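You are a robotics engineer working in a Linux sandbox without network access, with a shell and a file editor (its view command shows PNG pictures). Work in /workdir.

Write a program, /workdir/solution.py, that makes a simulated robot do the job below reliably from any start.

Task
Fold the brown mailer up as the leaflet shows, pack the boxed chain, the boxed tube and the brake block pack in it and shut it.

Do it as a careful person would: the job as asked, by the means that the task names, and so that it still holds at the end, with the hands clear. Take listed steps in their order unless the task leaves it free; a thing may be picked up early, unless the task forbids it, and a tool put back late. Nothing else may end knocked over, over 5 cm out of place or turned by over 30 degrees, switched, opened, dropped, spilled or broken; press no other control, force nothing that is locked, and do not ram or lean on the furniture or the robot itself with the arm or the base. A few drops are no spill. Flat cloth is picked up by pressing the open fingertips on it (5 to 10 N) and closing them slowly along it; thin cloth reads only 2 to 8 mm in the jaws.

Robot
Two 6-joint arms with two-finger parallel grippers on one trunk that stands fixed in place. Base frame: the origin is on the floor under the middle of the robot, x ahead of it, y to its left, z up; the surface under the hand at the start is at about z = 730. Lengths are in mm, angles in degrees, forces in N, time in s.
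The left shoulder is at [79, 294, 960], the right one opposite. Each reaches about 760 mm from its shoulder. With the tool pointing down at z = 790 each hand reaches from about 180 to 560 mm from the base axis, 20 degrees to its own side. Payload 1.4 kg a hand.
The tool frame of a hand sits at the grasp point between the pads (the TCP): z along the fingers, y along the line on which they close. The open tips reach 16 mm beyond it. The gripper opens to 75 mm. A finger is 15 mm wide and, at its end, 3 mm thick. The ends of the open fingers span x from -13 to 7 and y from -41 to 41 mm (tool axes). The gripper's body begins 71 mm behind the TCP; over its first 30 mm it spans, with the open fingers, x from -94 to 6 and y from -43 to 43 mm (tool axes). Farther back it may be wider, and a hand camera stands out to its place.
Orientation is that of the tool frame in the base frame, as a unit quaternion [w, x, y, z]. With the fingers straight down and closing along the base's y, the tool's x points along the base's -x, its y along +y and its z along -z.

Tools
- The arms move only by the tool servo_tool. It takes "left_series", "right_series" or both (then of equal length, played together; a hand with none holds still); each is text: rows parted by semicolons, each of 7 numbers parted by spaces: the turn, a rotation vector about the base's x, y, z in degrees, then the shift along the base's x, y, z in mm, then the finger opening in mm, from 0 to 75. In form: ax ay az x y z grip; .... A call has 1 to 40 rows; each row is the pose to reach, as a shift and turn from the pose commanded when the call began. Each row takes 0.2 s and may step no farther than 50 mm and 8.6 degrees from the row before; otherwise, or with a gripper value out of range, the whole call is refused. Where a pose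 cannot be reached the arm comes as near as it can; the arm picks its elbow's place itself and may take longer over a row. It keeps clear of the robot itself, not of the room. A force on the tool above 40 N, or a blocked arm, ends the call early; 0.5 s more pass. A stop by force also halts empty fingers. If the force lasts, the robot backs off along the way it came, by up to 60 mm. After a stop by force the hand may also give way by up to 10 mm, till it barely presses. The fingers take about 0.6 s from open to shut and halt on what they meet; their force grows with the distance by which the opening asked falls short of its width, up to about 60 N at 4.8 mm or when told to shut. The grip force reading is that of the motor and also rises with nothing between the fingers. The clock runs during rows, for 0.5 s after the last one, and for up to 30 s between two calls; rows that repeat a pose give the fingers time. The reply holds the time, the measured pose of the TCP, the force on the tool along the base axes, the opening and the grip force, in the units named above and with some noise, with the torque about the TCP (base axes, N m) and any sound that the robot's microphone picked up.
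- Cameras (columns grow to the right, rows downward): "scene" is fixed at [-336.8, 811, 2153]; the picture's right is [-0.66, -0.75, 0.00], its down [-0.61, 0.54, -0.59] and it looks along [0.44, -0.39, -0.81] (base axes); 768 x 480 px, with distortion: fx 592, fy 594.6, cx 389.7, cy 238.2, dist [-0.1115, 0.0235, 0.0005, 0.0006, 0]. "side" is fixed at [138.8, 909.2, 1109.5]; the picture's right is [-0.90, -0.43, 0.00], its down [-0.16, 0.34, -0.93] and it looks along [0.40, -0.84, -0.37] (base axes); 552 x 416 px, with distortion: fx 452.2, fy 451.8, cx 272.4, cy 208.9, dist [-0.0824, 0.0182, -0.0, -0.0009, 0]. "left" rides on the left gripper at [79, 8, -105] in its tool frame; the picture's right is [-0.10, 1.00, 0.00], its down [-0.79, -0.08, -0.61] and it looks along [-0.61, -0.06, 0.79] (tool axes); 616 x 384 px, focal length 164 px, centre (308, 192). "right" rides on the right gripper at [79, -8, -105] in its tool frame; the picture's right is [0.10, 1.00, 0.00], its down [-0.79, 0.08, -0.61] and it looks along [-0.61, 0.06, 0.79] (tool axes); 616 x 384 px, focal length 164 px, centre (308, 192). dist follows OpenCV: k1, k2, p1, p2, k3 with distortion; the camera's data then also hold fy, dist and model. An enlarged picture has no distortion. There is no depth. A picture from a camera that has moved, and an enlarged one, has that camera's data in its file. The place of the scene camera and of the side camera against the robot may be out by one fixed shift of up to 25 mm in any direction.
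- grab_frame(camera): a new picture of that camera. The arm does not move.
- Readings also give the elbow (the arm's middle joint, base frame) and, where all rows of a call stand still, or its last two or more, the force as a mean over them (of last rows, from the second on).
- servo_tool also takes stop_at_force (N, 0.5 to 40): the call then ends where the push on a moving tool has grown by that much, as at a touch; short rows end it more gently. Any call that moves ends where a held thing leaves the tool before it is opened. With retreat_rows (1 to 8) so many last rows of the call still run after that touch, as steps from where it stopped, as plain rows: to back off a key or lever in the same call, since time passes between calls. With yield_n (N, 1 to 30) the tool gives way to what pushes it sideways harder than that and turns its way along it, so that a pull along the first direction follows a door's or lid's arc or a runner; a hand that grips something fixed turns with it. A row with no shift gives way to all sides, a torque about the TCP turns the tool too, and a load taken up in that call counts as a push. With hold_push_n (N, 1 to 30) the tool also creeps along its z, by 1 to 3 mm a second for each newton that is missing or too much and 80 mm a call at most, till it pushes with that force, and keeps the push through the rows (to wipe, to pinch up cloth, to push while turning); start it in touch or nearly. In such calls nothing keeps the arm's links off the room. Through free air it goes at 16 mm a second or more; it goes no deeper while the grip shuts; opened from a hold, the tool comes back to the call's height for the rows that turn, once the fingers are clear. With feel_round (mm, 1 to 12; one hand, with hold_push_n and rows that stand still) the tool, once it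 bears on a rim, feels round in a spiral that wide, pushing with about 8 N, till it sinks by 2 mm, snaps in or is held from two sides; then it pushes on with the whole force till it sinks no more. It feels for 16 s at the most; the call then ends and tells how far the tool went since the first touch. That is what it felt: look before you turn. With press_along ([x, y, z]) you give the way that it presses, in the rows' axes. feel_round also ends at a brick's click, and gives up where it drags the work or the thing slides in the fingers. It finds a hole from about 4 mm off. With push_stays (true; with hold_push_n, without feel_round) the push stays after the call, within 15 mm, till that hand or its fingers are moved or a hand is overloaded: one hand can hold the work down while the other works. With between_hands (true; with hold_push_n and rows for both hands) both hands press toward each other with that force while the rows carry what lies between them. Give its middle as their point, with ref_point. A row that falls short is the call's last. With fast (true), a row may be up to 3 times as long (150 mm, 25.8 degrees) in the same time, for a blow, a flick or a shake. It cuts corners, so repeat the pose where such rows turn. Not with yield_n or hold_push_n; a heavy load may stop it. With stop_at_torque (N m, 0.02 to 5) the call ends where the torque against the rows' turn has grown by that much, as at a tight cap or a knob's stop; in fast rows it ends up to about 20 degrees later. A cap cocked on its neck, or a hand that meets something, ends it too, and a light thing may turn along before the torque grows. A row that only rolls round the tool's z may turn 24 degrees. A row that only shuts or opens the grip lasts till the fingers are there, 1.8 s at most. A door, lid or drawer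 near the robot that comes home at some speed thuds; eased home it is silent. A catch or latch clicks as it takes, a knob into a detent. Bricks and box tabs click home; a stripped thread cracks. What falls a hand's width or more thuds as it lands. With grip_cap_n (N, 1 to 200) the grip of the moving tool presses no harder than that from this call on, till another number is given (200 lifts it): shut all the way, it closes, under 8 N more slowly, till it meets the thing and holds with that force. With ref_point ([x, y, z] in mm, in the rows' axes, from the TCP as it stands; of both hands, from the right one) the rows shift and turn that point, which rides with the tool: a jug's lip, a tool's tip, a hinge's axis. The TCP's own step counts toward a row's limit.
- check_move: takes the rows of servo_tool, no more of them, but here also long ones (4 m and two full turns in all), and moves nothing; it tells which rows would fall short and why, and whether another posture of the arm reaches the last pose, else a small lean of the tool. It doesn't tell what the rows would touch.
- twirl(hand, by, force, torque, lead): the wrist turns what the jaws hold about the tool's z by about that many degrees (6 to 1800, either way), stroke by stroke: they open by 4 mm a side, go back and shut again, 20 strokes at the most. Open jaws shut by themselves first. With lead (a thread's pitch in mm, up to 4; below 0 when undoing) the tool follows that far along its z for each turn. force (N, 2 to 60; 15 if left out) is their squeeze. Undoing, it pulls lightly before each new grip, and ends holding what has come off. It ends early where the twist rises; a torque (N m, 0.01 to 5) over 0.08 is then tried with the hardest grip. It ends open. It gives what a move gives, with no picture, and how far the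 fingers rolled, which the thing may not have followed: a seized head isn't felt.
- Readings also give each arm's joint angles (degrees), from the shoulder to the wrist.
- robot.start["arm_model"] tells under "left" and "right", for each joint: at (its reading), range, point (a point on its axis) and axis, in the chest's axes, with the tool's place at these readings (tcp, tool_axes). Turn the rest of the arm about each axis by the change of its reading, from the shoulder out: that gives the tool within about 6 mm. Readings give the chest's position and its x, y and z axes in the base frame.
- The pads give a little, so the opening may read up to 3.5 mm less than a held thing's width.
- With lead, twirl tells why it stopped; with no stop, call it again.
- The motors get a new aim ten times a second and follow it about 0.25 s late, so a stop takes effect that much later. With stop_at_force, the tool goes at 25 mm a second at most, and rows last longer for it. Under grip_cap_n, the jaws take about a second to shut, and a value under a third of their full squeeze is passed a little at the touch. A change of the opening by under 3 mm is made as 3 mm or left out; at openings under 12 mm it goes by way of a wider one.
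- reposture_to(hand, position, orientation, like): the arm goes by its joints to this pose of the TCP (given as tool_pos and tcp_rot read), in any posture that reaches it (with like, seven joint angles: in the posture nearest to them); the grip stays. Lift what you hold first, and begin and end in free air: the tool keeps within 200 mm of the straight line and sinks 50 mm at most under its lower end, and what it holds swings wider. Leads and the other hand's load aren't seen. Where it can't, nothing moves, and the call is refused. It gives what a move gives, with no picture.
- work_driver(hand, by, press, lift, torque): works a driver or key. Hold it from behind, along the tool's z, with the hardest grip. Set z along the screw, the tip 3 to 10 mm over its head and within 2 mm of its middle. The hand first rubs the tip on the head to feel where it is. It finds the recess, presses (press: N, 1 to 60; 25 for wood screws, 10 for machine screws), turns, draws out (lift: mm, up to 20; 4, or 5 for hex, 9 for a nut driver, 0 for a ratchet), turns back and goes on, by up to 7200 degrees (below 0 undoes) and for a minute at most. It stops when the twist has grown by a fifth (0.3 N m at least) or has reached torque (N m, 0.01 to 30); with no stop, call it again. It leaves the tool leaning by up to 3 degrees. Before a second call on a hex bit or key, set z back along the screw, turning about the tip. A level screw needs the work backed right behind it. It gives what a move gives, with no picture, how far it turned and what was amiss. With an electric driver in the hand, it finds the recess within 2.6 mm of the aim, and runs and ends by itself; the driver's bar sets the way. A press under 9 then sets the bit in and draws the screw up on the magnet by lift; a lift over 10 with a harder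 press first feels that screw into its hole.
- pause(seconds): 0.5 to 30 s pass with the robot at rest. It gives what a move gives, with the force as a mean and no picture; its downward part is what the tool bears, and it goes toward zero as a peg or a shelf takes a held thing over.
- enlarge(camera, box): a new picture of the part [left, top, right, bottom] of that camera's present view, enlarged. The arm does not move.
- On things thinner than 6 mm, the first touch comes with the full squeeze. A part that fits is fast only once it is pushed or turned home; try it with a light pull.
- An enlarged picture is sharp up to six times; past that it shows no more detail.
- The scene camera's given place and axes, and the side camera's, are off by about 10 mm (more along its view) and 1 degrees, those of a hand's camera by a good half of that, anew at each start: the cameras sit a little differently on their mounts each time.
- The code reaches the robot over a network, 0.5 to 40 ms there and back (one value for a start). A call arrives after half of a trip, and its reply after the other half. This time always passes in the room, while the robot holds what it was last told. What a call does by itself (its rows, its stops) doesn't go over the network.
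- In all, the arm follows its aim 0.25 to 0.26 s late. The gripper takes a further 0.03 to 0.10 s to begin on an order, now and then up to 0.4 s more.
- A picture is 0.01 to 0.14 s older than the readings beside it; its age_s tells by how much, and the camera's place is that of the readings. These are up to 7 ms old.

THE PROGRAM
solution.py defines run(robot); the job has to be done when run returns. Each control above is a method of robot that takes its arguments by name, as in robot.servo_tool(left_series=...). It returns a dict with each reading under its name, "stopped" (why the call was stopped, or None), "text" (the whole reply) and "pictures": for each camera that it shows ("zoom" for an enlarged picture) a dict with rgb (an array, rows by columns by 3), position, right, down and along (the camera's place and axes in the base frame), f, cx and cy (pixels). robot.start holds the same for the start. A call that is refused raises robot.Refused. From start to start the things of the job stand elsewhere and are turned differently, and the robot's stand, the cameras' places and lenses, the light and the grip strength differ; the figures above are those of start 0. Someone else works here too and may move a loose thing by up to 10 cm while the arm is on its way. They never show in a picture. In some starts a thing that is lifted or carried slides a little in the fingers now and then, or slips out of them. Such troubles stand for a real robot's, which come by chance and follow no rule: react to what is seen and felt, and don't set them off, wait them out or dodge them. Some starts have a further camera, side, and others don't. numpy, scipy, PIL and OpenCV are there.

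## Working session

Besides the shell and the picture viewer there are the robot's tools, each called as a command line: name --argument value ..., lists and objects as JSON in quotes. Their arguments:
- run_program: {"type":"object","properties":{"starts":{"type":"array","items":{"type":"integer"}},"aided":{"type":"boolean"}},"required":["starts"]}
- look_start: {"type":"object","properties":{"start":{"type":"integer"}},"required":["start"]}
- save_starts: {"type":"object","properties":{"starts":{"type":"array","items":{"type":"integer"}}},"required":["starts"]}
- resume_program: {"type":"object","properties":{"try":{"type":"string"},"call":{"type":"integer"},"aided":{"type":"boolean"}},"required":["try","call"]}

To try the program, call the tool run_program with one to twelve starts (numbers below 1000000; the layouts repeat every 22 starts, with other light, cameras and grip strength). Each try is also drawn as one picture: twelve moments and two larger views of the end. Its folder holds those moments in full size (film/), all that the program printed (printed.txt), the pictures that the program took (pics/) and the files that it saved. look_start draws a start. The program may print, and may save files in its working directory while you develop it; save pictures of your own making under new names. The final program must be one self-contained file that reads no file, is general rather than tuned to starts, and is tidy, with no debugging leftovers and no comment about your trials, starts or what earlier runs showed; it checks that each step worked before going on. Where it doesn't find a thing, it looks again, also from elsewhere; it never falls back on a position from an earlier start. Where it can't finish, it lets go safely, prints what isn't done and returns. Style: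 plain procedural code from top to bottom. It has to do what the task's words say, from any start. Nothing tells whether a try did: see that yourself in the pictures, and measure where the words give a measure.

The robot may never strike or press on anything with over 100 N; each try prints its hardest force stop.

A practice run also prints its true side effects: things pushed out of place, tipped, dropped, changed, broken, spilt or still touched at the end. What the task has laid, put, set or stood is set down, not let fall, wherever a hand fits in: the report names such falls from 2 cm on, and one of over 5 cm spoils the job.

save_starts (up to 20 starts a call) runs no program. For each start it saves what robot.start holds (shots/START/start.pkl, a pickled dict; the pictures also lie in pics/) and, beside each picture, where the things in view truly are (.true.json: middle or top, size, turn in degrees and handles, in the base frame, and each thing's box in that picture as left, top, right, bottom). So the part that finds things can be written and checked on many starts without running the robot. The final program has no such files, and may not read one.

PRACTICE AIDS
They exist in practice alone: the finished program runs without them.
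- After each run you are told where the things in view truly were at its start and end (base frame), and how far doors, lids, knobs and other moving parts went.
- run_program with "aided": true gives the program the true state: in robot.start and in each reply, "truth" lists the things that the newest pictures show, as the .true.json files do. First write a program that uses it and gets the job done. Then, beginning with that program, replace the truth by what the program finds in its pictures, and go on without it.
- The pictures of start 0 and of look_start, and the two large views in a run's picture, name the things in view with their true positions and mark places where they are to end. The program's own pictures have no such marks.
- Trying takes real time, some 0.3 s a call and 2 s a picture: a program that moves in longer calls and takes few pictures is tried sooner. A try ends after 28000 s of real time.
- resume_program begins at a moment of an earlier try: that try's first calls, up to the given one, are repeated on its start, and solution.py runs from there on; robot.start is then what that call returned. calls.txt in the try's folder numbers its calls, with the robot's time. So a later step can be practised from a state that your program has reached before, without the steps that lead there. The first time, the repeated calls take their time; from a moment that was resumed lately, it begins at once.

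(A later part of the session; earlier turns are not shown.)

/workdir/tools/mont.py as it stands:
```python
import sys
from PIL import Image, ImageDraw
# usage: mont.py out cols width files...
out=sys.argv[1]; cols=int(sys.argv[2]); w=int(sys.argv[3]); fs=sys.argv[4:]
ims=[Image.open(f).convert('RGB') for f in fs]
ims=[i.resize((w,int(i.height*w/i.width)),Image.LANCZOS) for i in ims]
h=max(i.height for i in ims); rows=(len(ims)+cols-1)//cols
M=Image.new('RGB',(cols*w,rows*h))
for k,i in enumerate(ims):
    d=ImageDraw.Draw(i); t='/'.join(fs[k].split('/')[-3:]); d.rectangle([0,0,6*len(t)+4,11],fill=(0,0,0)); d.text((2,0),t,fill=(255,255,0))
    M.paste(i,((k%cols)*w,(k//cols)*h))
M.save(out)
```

View /workdir/v/a.png

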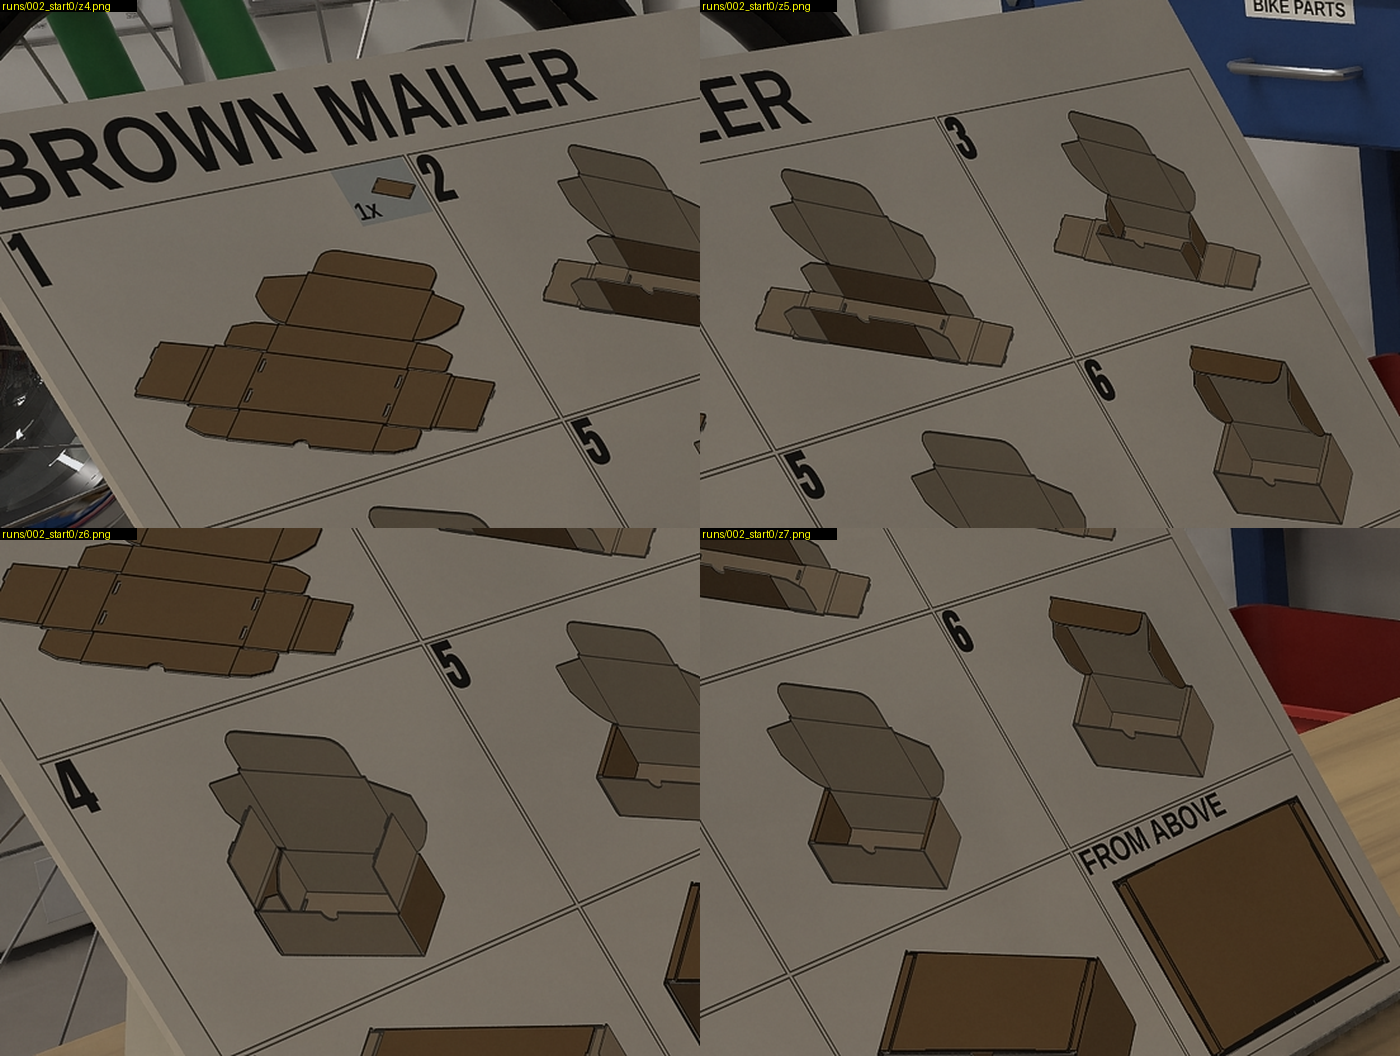

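```bash
cd /workdir; cat > tools/lay.py <<'EOF'
import json,glob,pickle,numpy as np
for s in range(20):
    T={}
    for f in glob.glob(f'shots/{s}/pics/*.true.json'):
        d=json.load(open(f))
        L=d if isinstance(d,list) else d.get('things',d)
        for t in L: T[t['name']]=t
    st=pickle.load(open(f'shots/{s}/start.pkl','rb'))
    print(s, st['chest position'], st['left_tool_pos'], st['right_tool_pos'], 'scene',st['pictures']['scene']['position'], 'side',st['pictures'].get('side',{}).get('position'))
    for n in ['brown mailer','brown mailer inside','boxed chain','boxed tube','brake block pack','bicycle spares board']:
        t=T.get(n)
        if t: print('    ',n,t.get('centre',t.get('top')),t['size'],t['yaw'],end=';')
    print()
    if s in (1,2): print(list(T))
EOF
python3 tools/lay.py; python3 tools/mont.py v/a.png 4 480 $(for i in $(seq 0 19); do echo shots/$i/pics/000_scene.png; done)
```

```text
0 [-0.0, -0.1, 960.0] [345.9, 195.6, 943.5] [366.3, -147.0, 944.6] scene [-336.8  811.  2153. ] side [ 138.8  909.2 1109.5]
     brown mailer [407.0, 270.0, 731.0] [196.0, 118.0, 3.0] -61.0;     brown mailer inside [410.0, 272.0, 733.0] [152.0, 91.0] -61.0;     boxed chain [454.0, -181.0, 749.0] [88.0, 52.0, 20.0] -156.0;     boxed tube [486.0, -257.0, 755.0] [92.0, 44.0, 32.0] -159.0;     brake block pack [424.0, -111.0, 748.0] [74.0, 36.0, 18.0] -157.0;     bicycle spares board [455.0, -183.0, 734.0] [130.0, 240.0, 9.0] -157.0;
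1 [-0.2, 0.0, 960.0] [302.8, 144.8, 986.1] [277.8, -431.0, 971.3] scene [ 446.1 1075.5 1708.9] side [ 648.7  968.5 1135.2]
     brown mailer [434.0, 298.0, 731.0] [196.0, 118.0, 3.0] -98.0;     brown mailer inside [438.0, 298.0, 733.0] [152.0, 91.0] -98.0;     boxed chain [654.0, -149.0, 749.0] [88.0, 52.0, 20.0] 57.0;     boxed tube [586.0, -103.0, 755.0] [92.0, 44.0, 32.0] 54.0;     brake block pack [718.0, -191.0, 748.0] [74.0, 36.0, 18.0] 56.0;
['brown mailer', 'boxed chain', 'brown mailer inside', 'boxed tube', 'brake block pack', 'brown mailer right front ear', 'brown mailer right wall top', 'brown mailer right inner wall', 'brown mailer right outer wall', 'brown mailer front wall', 'brown mailer right back ear', 'brown mailer back wall', 'brown mailer left front ear', 'brown mailer right lid wing', 'brown mailer left outer wall', 'brown mailer lid']
2 [-0.1, 0.0, 959.9] [334.3, 210.2, 966.8] [352.9, -491.0, 943.7] scene [ 168.4  786.  1386. ] side [-312.9 1499.7 1247. ]
     brown mailer [410.0, 222.0, 731.0] [196.0, 118.0, 3.0] -29.0;     brown mailer inside [412.0, 226.0, 733.0] [152.0, 91.0] -29.0;     boxed chain [522.0, -113.0, 749.0] [88.0, 52.0, 20.0] -67.0;     boxed tube [598.0, -81.0, 755.0] [92.0, 44.0, 32.0] -70.0;     brake block pack [452.0, -142.0, 748.0] [74.0, 36.0, 18.0] -67.0;
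['brown mailer', 'boxed chain', 'brown mailer inside', 'boxed tube', 'brake block pack', 'brown mailer left front ear', 'brown mailer front wall', 'brown mailer left outer wall', 'brown mailer left wall top', 'brown mailer left inner wall', 'brown mailer left back ear', 'brown mailer back wall', 'brown mailer right front ear', 'brown mailer right outer wall', 'brown mailer right back ear', 'brown mailer right wall top']
3 [-0.1, -0.1, 960.0] [274.1, -11.5, 943.1] [319.9, -322.9, 942.5] scene [ 796.4 -608.3 1518. ] side [  76.1 -822.6 1043.7]
     brown mailer [404.0, -5.0, 731.0] [196.0, 118.0, 3.0] -103.0;     brown mailer inside [408.0, -6.0, 733.0] [152.0, 91.0] -103.0;     boxed chain [444.0, -348.0, 749.0] [88.0, 52.0, 20.0] 108.0;     boxed tube [366.0, -371.0, 755.0] [92.0, 44.0, 32.0] 105.0;     brake block pack [517.0, -326.0, 748.0] [74.0, 36.0, 18.0] 107.0;     bicycle spares board [443.0, -348.0, 734.0] [130.0, 240.0, 9.0] 107.0;
4 [-0.1, -0.0, 960.0] [306.9, 133.9, 964.1] [270.8, -441.4, 964.6] scene [ 289.9  833.3 1902.4] side [  24.8 1196.4 1264.8]
     brown mailer [406.0, 233.0, 731.0] [196.0, 118.0, 3.0] -27.0;     brown mailer inside [408.0, 237.0, 733.0] [152.0, 91.0] -27.0;     boxed chain [523.0, -154.0, 749.0] [88.0, 52.0, 20.0] -42.0;     boxed tube [579.0, -95.0, 755.0] [92.0, 44.0, 32.0] -45.0;     brake block pack [470.0, -209.0, 748.0] [74.0, 36.0, 18.0] -43.0;
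5 [-0.0, -0.2, 960.0] [339.3, 205.2, 942.4] [275.7, -440.4, 1010.4] scene [ 392.2  749.6 1521.1] side [  52.8 1591.  1406.4]
     brown mailer [418.0, 254.0, 731.0] [196.0, 118.0, 3.0] -63.0;     brown mailer inside [422.0, 256.0, 733.0] [152.0, 91.0] -63.0;     boxed chain [603.0, -151.0, 749.0] [88.0, 52.0, 20.0] -103.0;     boxed tube [682.0, -171.0, 755.0] [92.0, 44.0, 32.0] -106.0;     brake block pack [529.0, -132.0, 748.0] [74.0, 36.0, 18.0] -104.0;
6 [0.1, -0.0, 960.0] [363.8, 153.1, 943.0] [314.2, -113.2, 943.0] scene [-291.7  690.7 1658.3] side [  91.1  836.1 1050.4]
     brown mailer [364.0, 220.0, 731.0] [196.0, 118.0, 3.0] -120.0;     brown mailer inside [367.0, 218.0, 733.0] [152.0, 91.0] -120.0;     boxed chain [337.0, -208.0, 749.0] [88.0, 52.0, 20.0] 155.0;     boxed tube [301.0, -282.0, 755.0] [92.0, 44.0, 32.0] 152.0;     brake block pack [370.0, -140.0, 748.0] [74.0, 36.0, 18.0] 154.0;     bicycle spares board [336.0, -210.0, 734.0] [130.0, 240.0, 9.0] 154.0;
7 [-0.0, 0.1, 960.1] [321.8, 86.9, 944.5] [321.7, -228.8, 971.3] scene [  83.5  945.7 1471.1] side [-215.2 -983.7 1166. ]
     brown mailer [472.0, 129.0, 731.0] [196.0, 118.0, 3.0] 177.0;     brown mailer inside [472.0, 125.0, 733.0] [152.0, 91.0] 177.0;     boxed chain [433.0, -281.0, 749.0] [88.0, 52.0, 20.0] 98.0;     boxed tube [352.0, -290.0, 755.0] [92.0, 44.0, 32.0] 95.0;     brake block pack [508.0, -272.0, 748.0] [74.0, 36.0, 18.0] 97.0;     bicycle spares board [431.0, -281.0, 734.0] [130.0, 240.0, 9.0] 97.0;
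8 [-0.0, 0.2, 960.0] [329.3, 65.7, 942.8] [336.4, -206.6, 942.5] scene [ 428.7  676.4 1543.4] side [ 267.4 1258.  1135. ]
     brown mailer [297.0, 132.0, 731.0] [196.0, 118.0, 3.0] -70.0;     brown mailer inside [301.0, 134.0, 733.0] [152.0, 91.0] -70.0;     boxed chain [501.0, -251.0, 749.0] [88.0, 52.0, 20.0] 74.0;     boxed tube [422.0, -227.0, 755.0] [92.0, 44.0, 32.0] 71.0;     brake block pack [573.0, -273.0, 748.0] [74.0, 36.0, 18.0] 73.0;     bicycle spares board [499.0, -250.0, 734.0] [130.0, 240.0, 9.0] 73.0;
9 [0.1, -0.2, 959.9] [299.8, 150.0, 991.2] [340.9, -513.3, 940.8] scene [ 101.4  823.1 1921.4] side [ -56.3 1173.9 1347.5]
     brown mailer [405.0, 189.0, 731.0] [196.0, 118.0, 3.0] -97.0;     brown mailer inside [409.0, 189.0, 733.0] [152.0, 91.0] -97.0;     boxed chain [573.0, -139.0, 749.0] [88.0, 52.0, 20.0] 71.0;     boxed tube [495.0, -112.0, 755.0] [92.0, 44.0, 32.0] 68.0;     brake block pack [644.0, -165.0, 748.0] [74.0, 36.0, 18.0] 70.0;
10 [-0.2, -0.2, 960.0] [273.9, 20.8, 971.0] [282.6, -276.2, 943.0] scene [  56.   518.8 1330.3] side [ 573.9 -818.8 1228.4]
     brown mailer [368.0, 15.0, 731.0] [196.0, 118.0, 3.0] -74.0;     brown mailer inside [372.0, 16.0, 733.0] [152.0, 91.0] -74.0;     boxed chain [553.0, -303.0, 749.0] [88.0, 52.0, 20.0] 97.0;     boxed tube [471.0, -312.0, 755.0] [92.0, 44.0, 32.0] 94.0;     brake block pack [628.0, -295.0, 748.0] [74.0, 36.0, 18.0] 96.0;
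11 [-0.0, 0.2, 959.9] [270.2, 35.9, 997.0] [323.4, -293.9, 985.2] scene [ -47.7  455.2 1438.9] side [  212.  -1257.7  1129.5]
     brown mailer [359.0, 89.0, 731.0] [196.0, 118.0, 3.0] -120.0;     brown mailer inside [363.0, 87.0, 733.0] [152.0, 91.0] -120.0;     boxed chain [355.0, -330.0, 749.0] [88.0, 52.0, 20.0] -179.0;     boxed tube [355.0, -412.0, 755.0] [92.0, 44.0, 32.0] 178.0;     brake block pack [355.0, -254.0, 748.0] [74.0, 36.0, 18.0] -180.0;     bicycle spares board [355.0, -332.0, 734.0] [130.0, 240.0, 9.0] -180.0;
12 [-0.0, -0.2, 960.0] [317.9, 97.2, 942.9] [229.4, -493.7, 1010.7] scene [ 290.3  716.  1419.3] side [  90.3 -895.9 1052. ]
     brown mailer [353.0, 157.0, 731.0] [196.0, 118.0, 3.0] -103.0;     brown mailer inside [357.0, 156.0, 733.0] [152.0, 91.0] -103.0;     boxed chain [497.0, -308.0, 749.0] [88.0, 52.0, 20.0] -67.0;     boxed tube [574.0, -278.0, 755.0] [92.0, 44.0, 32.0] -70.0;     brake block pack [427.0, -336.0, 748.0] [74.0, 36.0, 18.0] -68.0;
13 [-0.0, 0.1, 960.1] [344.8, 196.3, 942.5] [266.3, -450.2, 1011.5] scene [  39.7  640.3 1449.4] side [ 513.9  931.2 1132.7]
     brown mailer [467.0, 256.0, 731.0] [196.0, 118.0, 3.0] -61.0;     brown mailer inside [470.0, 258.0, 733.0] [152.0, 91.0] -61.0;     boxed chain [573.0, -206.0, 749.0] [88.0, 52.0, 20.0] 99.0;     boxed tube [491.0, -217.0, 755.0] [92.0, 44.0, 32.0] 96.0;     brake block pack [648.0, -195.0, 748.0] [74.0, 36.0, 18.0] 98.0;
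14 [-0.1, 0.2, 960.0] [319.5, 104.3, 943.6] [292.2, -161.5, 1013.5] scene [-126.9 -867.  1531.9] side [ 121.4  694.2 1200. ]
     brown mailer [473.0, 173.0, 731.0] [196.0, 118.0, 3.0] -167.0;     brown mailer inside [474.0, 169.0, 733.0] [152.0, 91.0] -167.0;     boxed chain [411.0, -276.0, 749.0] [88.0, 52.0, 20.0] 20.0;     boxed tube [384.0, -198.0, 755.0] [92.0, 44.0, 32.0] 17.0;     brake block pack [435.0, -348.0, 748.0] [74.0, 36.0, 18.0] 19.0;     bicycle spares board [410.0, -274.0, 734.0] [130.0, 240.0, 9.0] 19.0;
15 [0.0, -0.0, 960.0] [324.2, 86.4, 943.7] [379.7, -202.1, 944.1] scene [-430.   540.1 1695.4] side [-857.3 1549.  1761.9]
     brown mailer [417.0, 172.0, 731.0] [196.0, 118.0, 3.0] -120.0;     brown mailer inside [420.0, 170.0, 733.0] [152.0, 91.0] -120.0;     boxed chain [375.0, -252.0, 749.0] [88.0, 52.0, 20.0] -27.0;     boxed tube [414.0, -180.0, 755.0] [92.0, 44.0, 32.0] -30.0;     brake block pack [338.0, -319.0, 748.0] [74.0, 36.0, 18.0] -28.0;     bicycle spares board [376.0, -250.0, 734.0] [130.0, 240.0, 9.0] -28.0;
16 [0.1, -0.1, 960.1] [260.5, 80.1, 1010.7] [350.2, -253.5, 943.9] scene [-328.3  630.2 1536.2] side [ 368.7 -869.4 1120.2]
     brown mailer [445.0, 162.0, 731.0] [196.0, 118.0, 3.0] -106.0;     brown mailer inside [449.0, 161.0, 733.0] [152.0, 91.0] -106.0;     boxed chain [477.0, -334.0, 749.0] [88.0, 52.0, 20.0] -146.0;     boxed tube [521.0, -403.0, 755.0] [92.0, 44.0, 32.0] -149.0;     brake block pack [436.0, -270.0, 748.0] [74.0, 36.0, 18.0] -147.0;     bicycle spares board [478.0, -335.0, 734.0] [130.0, 240.0, 9.0] -147.0;
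17 [-0.1, -0.0, 960.0] [313.2, 244.3, 993.6] [366.9, -471.9, 944.1] scene [ 292.2 -656.5 1518.7] side [-136.8 1137.7 1094.6]
     brown mailer [447.0, 290.0, 731.0] [196.0, 118.0, 3.0] -102.0;     brown mailer inside [451.0, 289.0, 733.0] [152.0, 91.0] -102.0;     boxed chain [563.0, -94.0, 749.0] [88.0, 52.0, 20.0] -120.0;     boxed tube [633.0, -137.0, 755.0] [92.0, 44.0, 32.0] -123.0;     brake block pack [498.0, -54.0, 748.0] [74.0, 36.0, 18.0] -121.0;
18 [-0.0, 0.1, 960.1] [323.8, 226.6, 973.9] [367.9, -468.6, 943.3] scene [  48.  -741.4 1930.2] side [ 621.7 1342.5 1240.3]
     brown mailer [405.0, 272.0, 731.0] [196.0, 118.0, 3.0] 28.0;     brown mailer inside [403.0, 275.0, 733.0] [152.0, 91.0] 28.0;     boxed chain [469.0, -96.0, 749.0] [88.0, 52.0, 20.0] -114.0;     boxed tube [543.0, -130.0, 755.0] [92.0, 44.0, 32.0] -117.0;     brake block pack [399.0, -65.0, 748.0] [74.0, 36.0, 18.0] -115.0;
19 [0.1, 0.2, 959.9] [312.2, 123.2, 1000.2] [379.2, -204.0, 943.9] scene [ 950.4  725.4 1816.2] side [  71.7  889.5 1132.1]
     brown mailer [419.0, 173.0, 731.0] [196.0, 118.0, 3.0] 159.0;     brown mailer inside [418.0, 169.0, 733.0] [152.0, 91.0] 159.0;     boxed chain [324.0, -197.0, 749.0] [88.0, 52.0, 20.0] 80.0;     boxed tube [243.0, -182.0, 755.0] [92.0, 44.0, 32.0] 77.0;     brake block pack [399.0, -212.0, 748.0] [74.0, 36.0, 18.0] 79.0;     bicycle spares board [322.0, -197.0, 734.0] [130.0, 240.0, 9.0] 79.0;
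```

View /workdir/v/a.png

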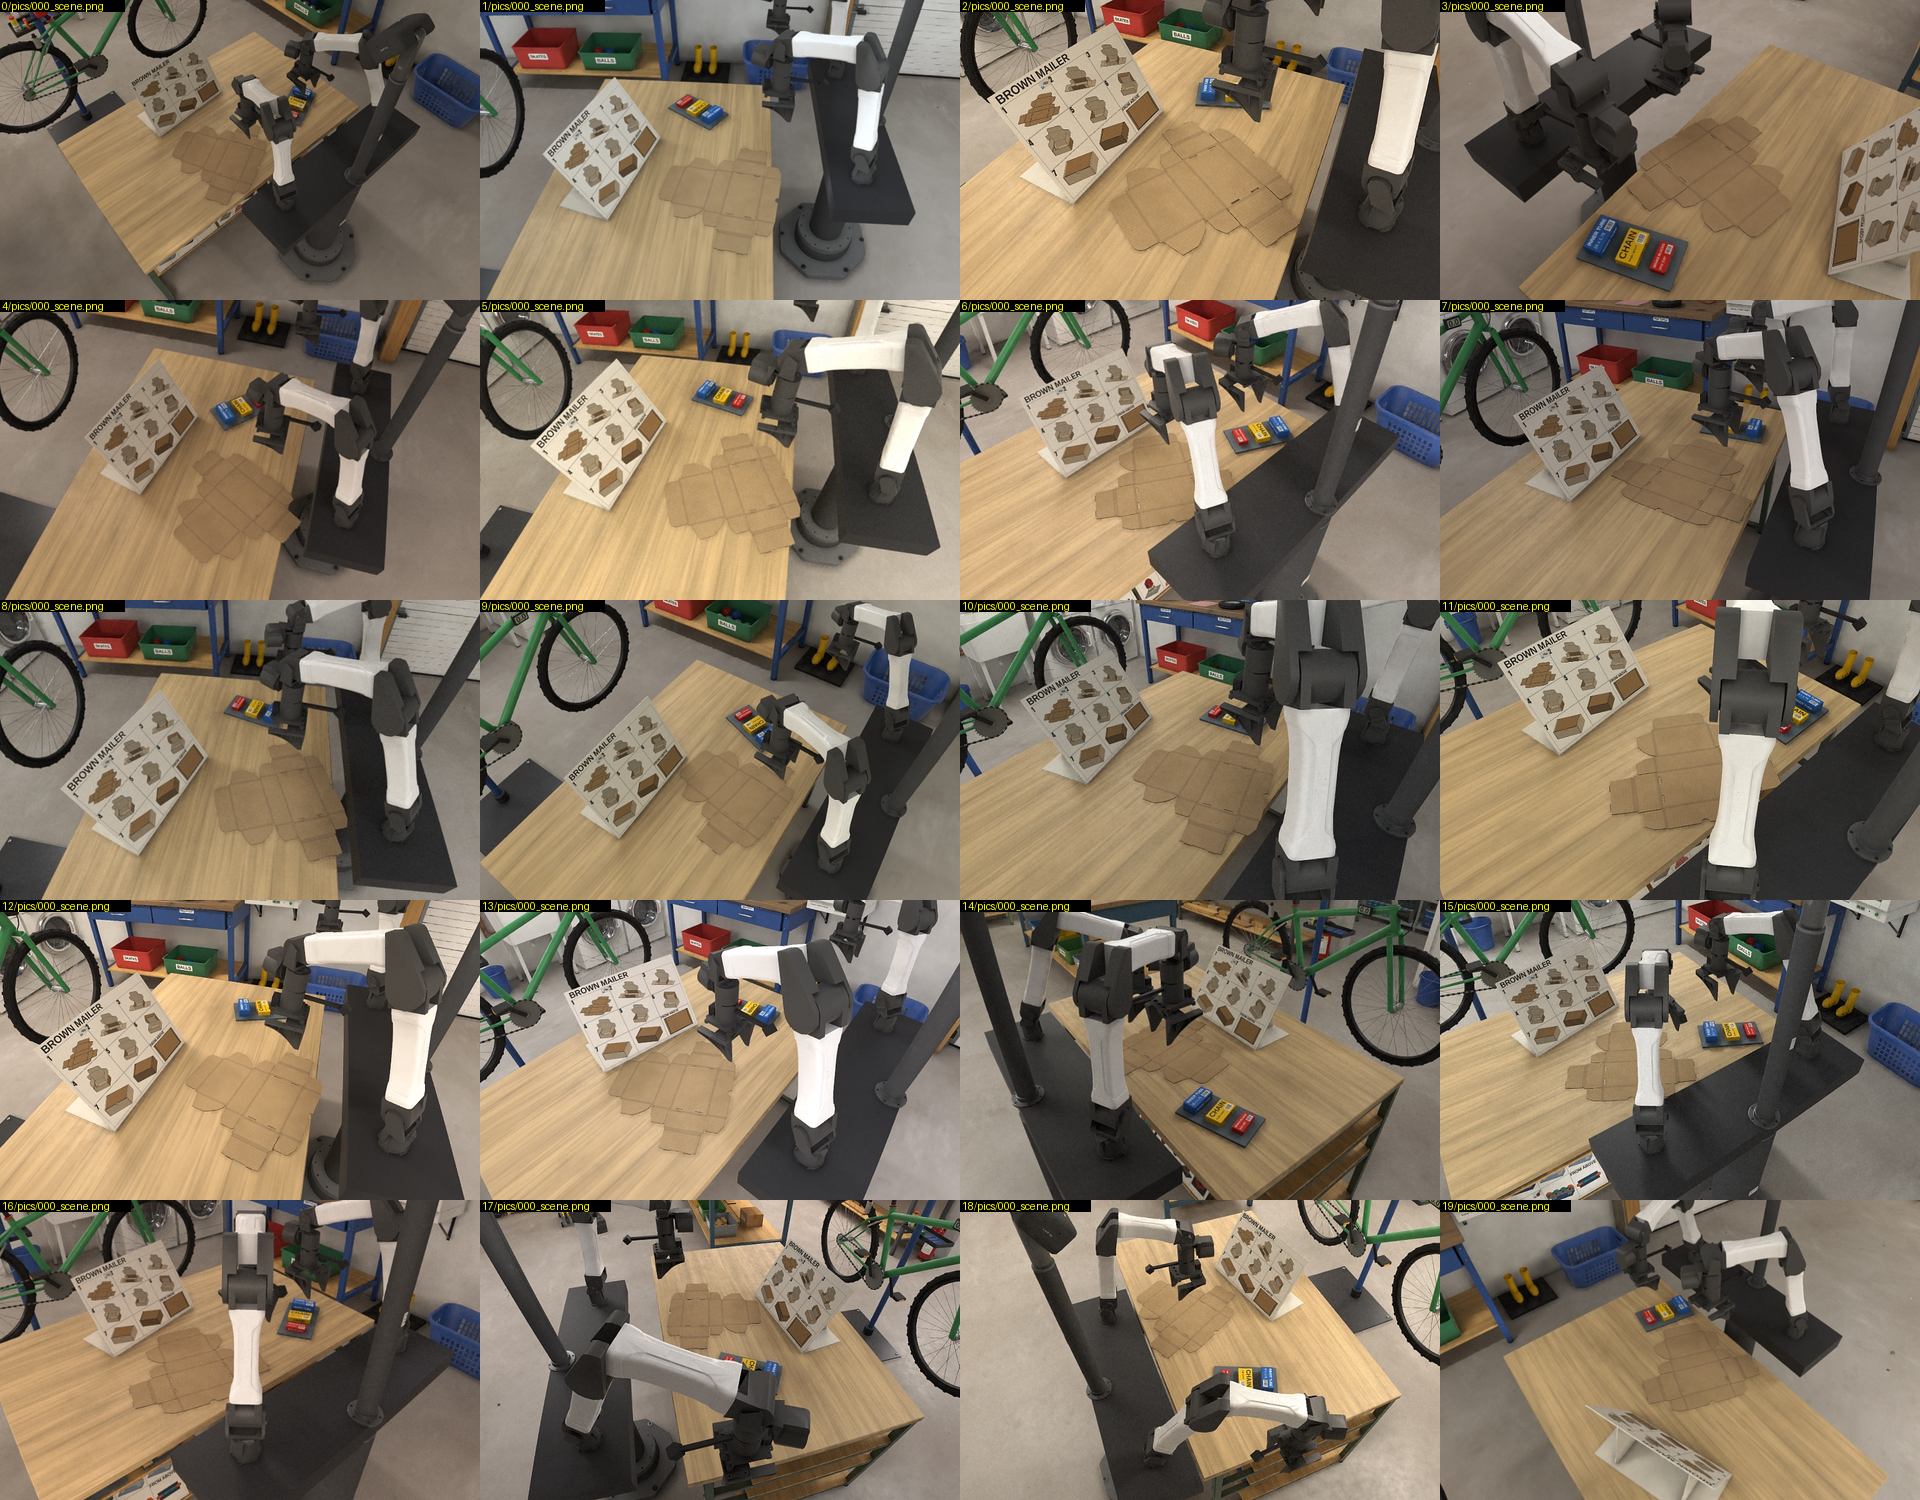

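```bash
cd /workdir; cat > tools/geo.py <<'EOF'
import json,glob,pickle,numpy as np,collections
A=collections.defaultdict(lambda:collections.defaultdict(list))
for s in range(20):
    T={}
    for f in glob.glob(f'shots/{s}/pics/*.true.json'):
        d=json.load(open(f))
        L=d if isinstance(d,list) else d.get('things',d)
        for t in L: T[t['name']]=t
    m=T['brown mailer']; c=np.array(m['centre']); a=np.radians(m['yaw'])
    R=np.array([[np.cos(a),-np.sin(a),0],[np.sin(a),np.cos(a),0],[0,0,1]])
    for n,t in T.items():
        if 'pivot' in t:
            A[n]['c'].append((np.array(t['centre'])-c)@R)
            A[n]['p'].append((np.array(t['pivot'])-c)@R)
            A[n]['a'].append(np.array(t['axis'])@R)
            A[n]['so'].append(t['shut_open'])
            for h in t.get('handles',[]): A[n]['h'].append((np.array(h)-c)@R)
        else: A[n]
np.set_printoptions(precision=1,suppress=True)
for n in sorted(A):
    print(n,len(A[n]['c']),{k:np.mean(v,0) for k,v in A[n].items() if len(v)})
EOF
python3 tools/geo.py; head -c 600 shots/0/pics/000_scene.true.json; python3 -c "
import sys;print(sys.version)
import numpy,scipy,cv2;print(numpy.__version__,scipy.__version__,cv2.__version__)"; pip list 2>/dev/null | head -40; which gcc g++ cc
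```

```text
bicycle spares board 0 {}
boxed chain 0 {}
boxed tube 0 {}
brake block pack 0 {}
brown mailer 0 {}
brown mailer back wall 20 {'c': array([-0.1, 89.6,  0. ]), 'p': array([-0.1, 59. ,  0. ]), 'a': array([ 1., -0.,  0.]), 'so': array([90.,  0.])}
brown mailer front wall 19 {'c': array([ -0.2, -89.3,   0. ]), 'p': array([ -0.1, -59. ,   0. ]), 'a': array([-1.,  0.,  0.]), 'so': array([90.,  0.])}
brown mailer inside 0 {}
brown mailer left back ear 9 {'c': array([-120.9,   88.3,    0. ]), 'p': array([-94.8,  90.3,   0. ]), 'a': array([0., 1., 0.]), 'so': array([90.,  0.]), 'h': array([-142. ,   84.4,    0. ])}
brown mailer left front ear 15 {'c': array([-121.2,  -88.1,    0. ]), 'p': array([-95.1, -90.2,   0. ]), 'a': array([0., 1., 0.]), 'so': array([90.,  0.]), 'h': array([-142. ,  -84.2,    0. ])}
brown mailer left inner wall 5 {'c': array([-196.,    0.,    0.]), 'p': array([-166.1,   -0.4,    0. ]), 'a': array([-0.,  1.,  0.]), 'so': array([90.,  0.]), 'h': array([-218.5,   -0.3,    0. ])}
brown mailer left lid wing 2 {'c': array([-109.9,  178.2,    0. ]), 'p': array([-87.4, 176.2,   0. ]), 'a': array([0., 1., 0.]), 'so': array([90.,  0.]), 'h': array([-131.1,  190.3,    0. ])}
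brown mailer left outer wall 15 {'c': array([-129.1,    0.1,    0. ]), 'p': array([-98.5,   0. ,   0. ]), 'a': array([-0.,  1.,  0.]), 'so': array([90.,  0.])}
brown mailer left wall top 10 {'c': array([-162.8,    0.2,    0. ]), 'p': array([-159.4,    0.1,    0. ]), 'a': array([0., 1., 0.]), 'so': array([90.,  0.])}
brown mailer lid 9 {'c': array([ -0.3, 177.3,   0. ]), 'p': array([ -0.1, 119.8,   0. ]), 'a': array([1., 0., 0.]), 'so': array([90.,  0.])}
brown mailer right back ear 17 {'c': array([121.1,  88.2,   0. ]), 'p': array([94.8, 90.2,  0. ]), 'a': array([-0., -1.,  0.]), 'so': array([90.,  0.]), 'h': array([141.8,  84.2,   0. ])}
brown mailer right front ear 19 {'c': array([121. , -88.2,   0. ]), 'p': array([ 94.6, -90.3,   0. ]), 'a': array([-0., -1.,  0.]), 'so': array([90.,  0.]), 'h': array([141.8, -84.3,   0. ])}
brown mailer right inner wall 18 {'c': array([195.9,  -0.3,   0. ]), 'p': array([166. ,  -0.3,   0. ]), 'a': array([-0., -1.,  0.]), 'so': array([90.,  0.]), 'h': array([218.3,  -0.4,   0. ])}
brown mailer right lid wing 10 {'c': array([109.3, 178.5,   0. ]), 'p': array([ 86.9, 175.8,   0. ]), 'a': array([ 0., -1.,  0.]), 'so': array([90.,  0.]), 'h': array([130.7, 190.5,   0. ])}
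brown mailer right outer wall 20 {'c': array([128.9,  -0. ,   0. ]), 'p': array([98.2, -0.2,  0. ]), 'a': array([-0., -1.,  0.]), 'so': array([90.,  0.])}
brown mailer right wall top 19 {'c': array([162.8,  -0.1,   0. ]), 'p': array([159.2,  -0.2,   0. ]), 'a': array([-0., -1.,  0.]), 'so': array([90.,  0.])}
brown mailer tuck flap 3 {'c': array([  0.5, 261.5,   0. ]), 'p': array([  0.4, 234.3,   0. ]), 'a': array([ 1., -0.,  0.]), 'so': array([90.,  0.]), 'h': array([  0.3, 280.5,   0. ])}
{"time_s": 0.0, "things": [{"name": "brown mailer", "centre": [407.0, 270.0, 731.0], "size": [196.0, 118.0, 3.0], "yaw": -61.0, "tilt": 0, "foot_top_z": [730.0, 733.0], "box": [343, 225, 406, 290]}, {"name": "boxed chain", "centre": [454.0, -181.0, 749.0], "size": [88.0, 52.0, 20.0], "yaw": -156.0, "tilt": 0, "foot_top_z": [739.0, 759.0], "box": [461, 154, 490, 178]}, {"name": "brown mailer inside", "top": [410.0, 272.0, 733.0], "size": [152.0, 91.0], "yaw": -61.0}, {"name": "boxed tube", "centre": [486.0, -257.0, 755.0], "size": [92.0, 44.0, 32.0], "yaw": -159.0, "tilt": 0, "foot_top_z": [7393.13.15 (main, Aug  5 2026, 12:25:43) [GCC 15.3.0]
2.3.5 1.16.1 4.12.0which: no gcc in (/usr/local/sbin:/usr/local/bin:/usr/sbin:/usr/bin:/sbin:/bin)
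which: no g++ in (/usr/local/sbin:/usr/local/bin:/usr/sbin:/usr/bin:/sbin:/bin)
which: no cc in (/usr/local/sbin:/usr/local/bin:/usr/sbin:/usr/bin:/sbin:/bin)
```

View /workdir/shots/2/pics/000_scene.png

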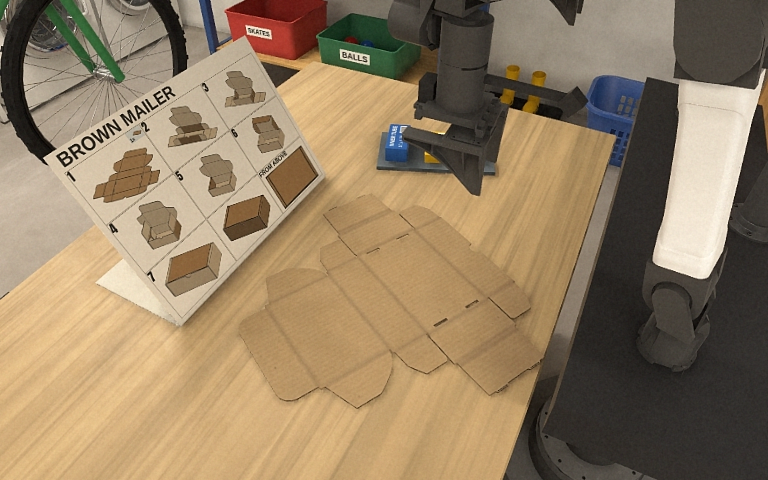

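```bash
cd /workdir; cat > solution.py <<'EOF'
import numpy as np, pickle, time
from PIL import Image
from scipy.spatial.transform import Rotation as Rot
def proj(p,X):
    d=np.array(X)-p['position']
    x=d@p['right']/(d@p['along']); y=d@p['down']/(d@p['along'])
    k=p.get('dist',[0]*5); r2=x*x+y*y; s=1+k[0]*r2+k[1]*r2*r2
    return np.array([p['cx']+p['f']*x*s,p['cy']+p.get('fy',p['f'])*y*s])
def run(robot):
    s=robot.start
    n=[0]
    def shot(r,w=70,up=50):
        c=proj(s['pictures']['side'],np.array(r['left_tool_pos'])+[0,0,up])
        z=robot.enlarge(camera='side',box=[int(c[0]-w*1.33),int(c[1]-w),int(c[0]+w*1.33),int(c[1]+w)])
        Image.fromarray(z['pictures']['zoom']['rgb']).save(f'z{n[0]:02d}.png'); n[0]+=1
    def mv(rot,sh,g,k):
        rows=';'.join(' '.join(f'{x:.2f}' for x in list(np.array(rot)*i/k)+list(np.array(sh)*i/k)+[g]) for i in range(1,k+1))
        t=time.time()
        r=robot.servo_tool(left_series=rows)
        print(time.time()-t, list(r['pictures']) if 'pictures' in r else None, 'truth' in r, len(r.get('truth',[])))
        print(r['text'])
        return r
    r=mv([0,0,0],[0,200,-90],75,10); shot(r,100,100); shot(r,40,20)
    r=mv([0,0,-60],[0,0,0],75,10); shot(r,100,100); shot(r,45,20)
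    r=mv([0,0,0],[0,0,0],0,5); shot(r,100,100); shot(r,40,20)
    z=robot.grab_frame(camera='left'); print(z['text']); print(z.keys())
    Image.fromarray(z['pictures']['left']['rgb']).save('closed.png')
    r=mv([0,0,82],[0,0,0],0,12); shot(r,100,100); shot(r,40,20)
    r=mv([0,0,88],[0,0,0],0,12); shot(r,100,100); shot(r,40,20)
    r=mv([0,0,0],[0,0,0],75,4); shot(r,100,100); shot(r,45,20)
    print(robot.check_move(left_series='0 0 0 500 0 0 75; 0 60 0 0 0 0 75'))
EOF
```

```text
(no output)
```

run_program --starts '[0]' --aided true

```text
start 0: the program ran to its end; ended at 17 s after 20 calls; force stops 0; side effects: none; picture: runs/003_start0/film.png
truly, at the start (base frame, mm): brown mailer middle [407.0, 270.0, 731.0], turned -61.0 degrees; boxed chain middle [454.0, -181.0, 749.0], turned -156.0 degrees; brown mailer inside top [410.0, 272.0, 733.0], turned -61.0 degrees; boxed tube middle [486.0, -257.0, 755.0], turned -159.0 degrees; brake block pack middle [424.0, -111.0, 748.0], turned -157.0 degrees; brown mailer front wall middle [329.0, 226.0, 731.0], turned to 0.0 degrees (shut 90.0, open 0.0); brown mailer right front ear middle [389.0, 121.0, 731.0], turned to -0.0 degrees (shut 90.0, open 0.0); bicycle spares board middle [455.0, -183.0, 734.0], turned -157.0 degrees; brown mailer right outer wall middle [470.0, 157.0, 731.0], turned to -0.0 degrees (shut 90.0, open 0.0); brown mailer left front ear middle [271.0, 333.0, 731.0], turned to -0.0 degrees (shut 90.0, open 0.0); brown mailer right wall top middle [486.0, 127.0, 731.0], turned to 0.0 degrees (shut 90.0, open 0.0); brown mailer back wall middle [485.0, 313.0, 731.0], turned to -0.0 degrees (shut 90.0, open 0.0); brown mailer right inner wall middle [502.0,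 98.0, 731.0], turned to 0.0 degrees (shut 90.0, open 0.0); brown mailer left outer wall middle [344.0, 382.0, 731.0], turned to -0.0 degrees (shut 90.0, open 0.0); brown mailer right back ear middle [543.0, 207.0, 731.0], turned to 0.0 degrees (shut 90.0, open 0.0); brown mailer left wall top middle [328.0, 412.0, 731.0], turned to 0.0 degrees (shut 90.0, open 0.0)
truly, at the end (base frame, mm): brown mailer middle [407.0, 270.0, 731.0], turned -61.0 degrees; boxed chain middle [454.0, -181.0, 749.0], turned -156.0 degrees; brown mailer inside top [410.0, 272.0, 733.0], turned -61.0 degrees; boxed tube middle [486.0, -257.0, 755.0], turned -159.0 degrees; brake block pack middle [424.0, -111.0, 748.0], turned -157.0 degrees; brown mailer left outer wall middle [344.0, 382.0, 731.0], turned to -0.0 degrees (shut 90.0, open 0.0); brown mailer left wall top middle [328.0, 412.0, 731.0], turned to 0.0 degrees (shut 90.0, open 0.0); brown mailer left inner wall middle [312.0, 441.0, 731.0], turned to 0.0 degrees (shut 90.0, open 0.0); brown mailer left back ear middle [425.0, 418.0, 731.0], turned to 0.0 degrees (shut 90.0, open 0.0); brown mailer left front ear middle [271.0, 333.0, 731.0], turned to -0.0 degrees (shut 90.0, open 0.0); brown mailer back wall middle [485.0, 313.0, 731.0], turned to -0.0 degrees (shut 90.0, open 0.0); brown mailer front wall middle [329.0, 226.0, 731.0], turned to 0.0 degrees (shut 90.0, open 0.0); brown mailer left lid wing middle [510.0, 452.0, 731.0], turned to 0.0 degrees (shut 90.0, open 0.0); bicycle spares board middle [455.0, -183.0, 734.0], turned -157.0 degrees; brown mailer lid middle [562.0, 356.0, 731.0], turned to -0.0 degrees (shut 90.0, open 0.0); brown mailer right outer wall middle [470.0, 157.0, 731.0], turned to -0.0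 degrees (shut 90.0, open 0.0)
truly, parts that move: brown mailer front wall turns from 90 (shut) to 0 (open) degrees: 0 at the start, 0 to 0 on the way, 0 at the end; brown mailer right front ear turns from 90 (shut) to 0 (open) degrees: -0 at the start, -0 to -0 on the way, -0 at the end; brown mailer right outer wall turns from 90 (shut) to 0 (open) degrees: -0 at the start, -0 to -0 on the way, -0 at the end; brown mailer left front ear turns from 90 (shut) to 0 (open) degrees: -0 at the start, -0 to -0 on the way, -0 at the end; brown mailer right wall top turns from 90 (shut) to 0 (open) degrees: 0 at the start, 0 to 0 on the way, 0 at the end; brown mailer back wall turns from 90 (shut) to 0 (open) degrees: -0 at the start, -0 to -0 on the way, -0 at the end; brown mailer right inner wall turns from 90 (shut) to 0 (open) degrees: 0 at the start, 0 to 0 on the way, 0 at the end; brown mailer left outer wall turns from 90 (shut) to 0 (open) degrees: -0 at the start, -0 to -0 on the way, -0 at the end
'yaw': -61.0}, {'name': 'boxed tube', 'centre': [486.0, -257.0, 755.0], 'size': [92.0, 44.0, 32.0], 'yaw': -159.0, 'tilt': 0, 'foot_top_z': [739.0, 771.0]}, {'name': 'brake block pack', 'centre': [424.0, -111.0, 748.0], 'size': [74.0, 36.0, 18.0], 'yaw': -157.0, 'tilt': 0, 'foot_top_z': [739.0, 757.0]}, {'name': 'brown mailer left outer wall', 'centre': [344.0, 382.0, 731.0], 'moves': 'turns', 'axis': [0.87, 0.49, 0.0], 'pivot': [359.0, 356.0, 731.0], 'now': -0.0, 'shut_open': [90.0, 0.0]}, {'name': 'brown mailer left wall top', 'centre': [328.0, 412.0, 731.0], 'moves': 'turns', 'axis': [0.87, 0.49, 0.0], 'pivot': [329.0, 409.0, 731.0], 'now': 0.0, 'shut_open': [90.0, 0.0]}, {'name': 'brown mailer left inner wall', 'centre': [312.0, 441.0, 731.0], 'handles': [[301.0,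 460.0, 731.0]], 'moves': 'turns', 'axis': [0.87, 0.49, 0.0], 'pivot': [326.0, 415.0, 731.0], 'now': 0.0, 'shut_open': [90.0, 0.0]}, {'name': 'brown mailer left back ear', 'centre': [425.0, 418.0, 731.0], 'handles': [[412.0, 435.0, 731.0]], 'moves': 'turns', 'axis': [0.87, 0.49, 0.0], 'pivot': [440.0, 396.0, 731.0], 'now': 0.0, 'shut_open': [90.0, 0.0]}, {'name': 'brown mailer left front ear', 'centre': [271.0, 333.0, 731.0], 'handles': [[264.0, 353.0, 731.0]], 'moves': 'turns', 'axis': [0.87, 0.49, 0.0], 'pivot': [282.0, 309.0, 731.0], 'now': -0.0, 'shut_open': [90.0, 0.0]}, {'name': 'brown mailer back wall', 'centre': [485.0, 313.0, 731.0], 'moves': 'turns', 'axis': [0.49, -0.87, 0.0], 'pivot': [458.0, 298.0, 731.0], 'now': -0.0, 'shut_open': [90.0, 0.0]}, {'name': 'brown mailer front wall', 'centre': [329.0, 226.0, 731.0], 'moves': 'turns', 'axis': [-0.49, 0.87, 0.0], 'pivot': [355.0, 241.0, 731.0], 'now': 0.0, 'shut_open': [90.0, 0.0]}, {'name': 'brown mailer left lid wing', 'centre': [510.0, 452.0, 731.0], 'handles': [[510.0, 477.0, 731.0]], 'moves': 'turns', 'axis': [0.87, 0.49, 0.0], 'pivot': [518.0, 431.0, 731.0], 'now': 0.0, 'shut_open': [90.0, 0.0]}, {'name': 'bicycle spares board', 'centre': [455.0, -183.0, 734.0], 'size': [130.0, 240.0, 9.0], 'yaw': -157.0, 'tilt': 0, 'foot_top_z': [730.0, 739.0]}, {'name': 'brown mailer lid', 'centre': [562.0, 356.0, 731.0], 'moves': 'turns', 'axis': [0.49, -0.87, 0.0], 'pivot': [512.0, 328.0, 731.0], 'now': -0.0, 'shut_open': [90.0, 0.0]}, {'name': 'brown mailer right outer wall', 'centre': [470.0, 157.0, 731.0], 'moves': 'turns', 'axis': [-0.87, -0.49, 0.0], 'pivot': [455.0, 184.0, 731.0], 'now': -0.0, 'shut_open': [90.0, 0.0]}], 'pictures': {}}
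```

```bash
cd /workdir; cut -c1-600 runs/003_start0/printed.txt | grep -v "^right_\|^chest" | head -90; python3 tools/mont.py v/a.png 4 480 runs/003_start0/z*.png
```

```text
1.673264741897583 [] True 16
time: 2.6
left_tool_pos: [341.7, 394.7, 855.5]
left_tcp_rot: [-0.001, -0.004, 1.0, 0.007]
left_force: [-4.8, -1.4, 0.9]
left_torque: [0.05, 0.1, 0.06]
left_width: 75.0
left_grasp_force: 0.0
left_joint angles: [-15.9, 20.5, 0.0, 109.5, 49.9, 90.8, -15.4]
left_elbow: [168.1, 331.0, 1206.9]
left joints allow a turn about the tool's z of: [100.0, -140.0]
1.7880194187164307 [] True 16
time: 5.5
left_tool_pos: [343.8, 396.2, 853.5]
left_tcp_rot: [-0.001, 0.493, 0.87, 0.0]
left_force: [6.1, 1.6, -0.7]
left_torque: [0.08, 0.03, 0.05]
left_width: 75.0
left_grasp_force: 0.0
left_joint angles: [-10.8, 15.6, 0.0, 116.7, 47.8, 90.0, -69.9]
left_elbow: [149.1, 316.9, 1213.9]
left joints allow a turn about the tool's z of: [40.0, -200.0]
1.3133246898651123 [] True 16
time: 7.8
left_tool_pos: [344.8, 396.2, 854.1]
left_tcp_rot: [0.003, 0.5, 0.866, 0.001]
left_force: [3.8, 1.7, 0.2]
left_mean force: [2.56, 0.92, -0.13]
left_torque: [0.06, 0.08, 0.07]
left_width: 0.0
left_grasp_force: 42.8
left_joint angles: [-10.8, 15.2, 0.0, 117.1, 47.4, 89.9, -70.8]
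left_elbow: [148.0, 316.9, 1214.9]
left joints allow a turn about the tool's z of: [40.0, -200.0]
taken
dict_keys(['stopped', 'text', 'taken', 'truth', 'pictures'])
2.1616451740264893 [] True 16
time: 11.3
left_tool_pos: [346.7, 395.7, 854.4]
left_tcp_rot: [0.007, -0.175, 0.984, 0.003]
left_force: [-0.3, -0.5, 1.1]
left_torque: [-0.04, -0.06, -0.04]
left_width: 0.0
left_grasp_force: 43.4
left_joint angles: [-18.6, 21.4, 0.0, 108.4, 49.4, 90.2, 1.6]
left_elbow: [169.7, 337.0, 1206.2]
left joints allow a turn about the tool's z of: [120.0, -120.0]
2.128735303878784 [] True 16
time: 14.6
left_tool_pos: [343.5, 394.5, 852.6]
left_tcp_rot: [0.006, 0.806, -0.591, -0.007]
left_force: [5.0, 1.3, -1.5]
left_torque: [-0.07, 0.02, -0.06]
left_width: 0.0
left_grasp_force: 43.2
left_joint angles: [-26.6, 14.5, 0.0, 118.3, 48.1, 90.3, 80.9]
left_elbow: [137.0, 339.0, 1216.0]
left joints allow a turn about the tool's z of: [210.0, -30.0]
1.1042451858520508 [] True 16
time: 16.7
left_tool_pos: [344.6, 395.1, 852.6]
left_tcp_rot: [0.005, 0.814, -0.581, -0.006]
left_force: [3.3, 1.7, -1.9]
left_mean force: [3.76, 1.35, -1.69]
left_torque: [-0.05, 0.01, -0.06]
left_width: 74.9
left_grasp_force: 0.0
left_joint angles: [-26.6, 14.4, 0.0, 118.4, 48.0, 90.3, 82.3]
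left_elbow: [136.9, 337.9, 1215.9]
left joints allow a turn about the tool's z of: [210.0, -30.0]
{'stopped': None, 'text': 'left hand would fall short: row 1, 2 (row 1: joint 4 at its end (1 is at the shoulder); short by 273.0 mm and 0.0 degrees; no clear posture reaches the last pose from here; it does with the tool turned by [5.0, -28.0, -9.0] degrees about the base axes)', 'left hand would fall short': 'row 1, 2 (row 1: joint 4 at its end (1 is at the shoulder); short by 273.0 mm and 0.0 degrees; no clear posture reaches the last pose from here; it does with the tool turned by [5.0, -28.0, -9.0] degrees about the base axes)', 'truth': [{'name': 'brown mailer', 'centre': [407.0, 270.0, 
```

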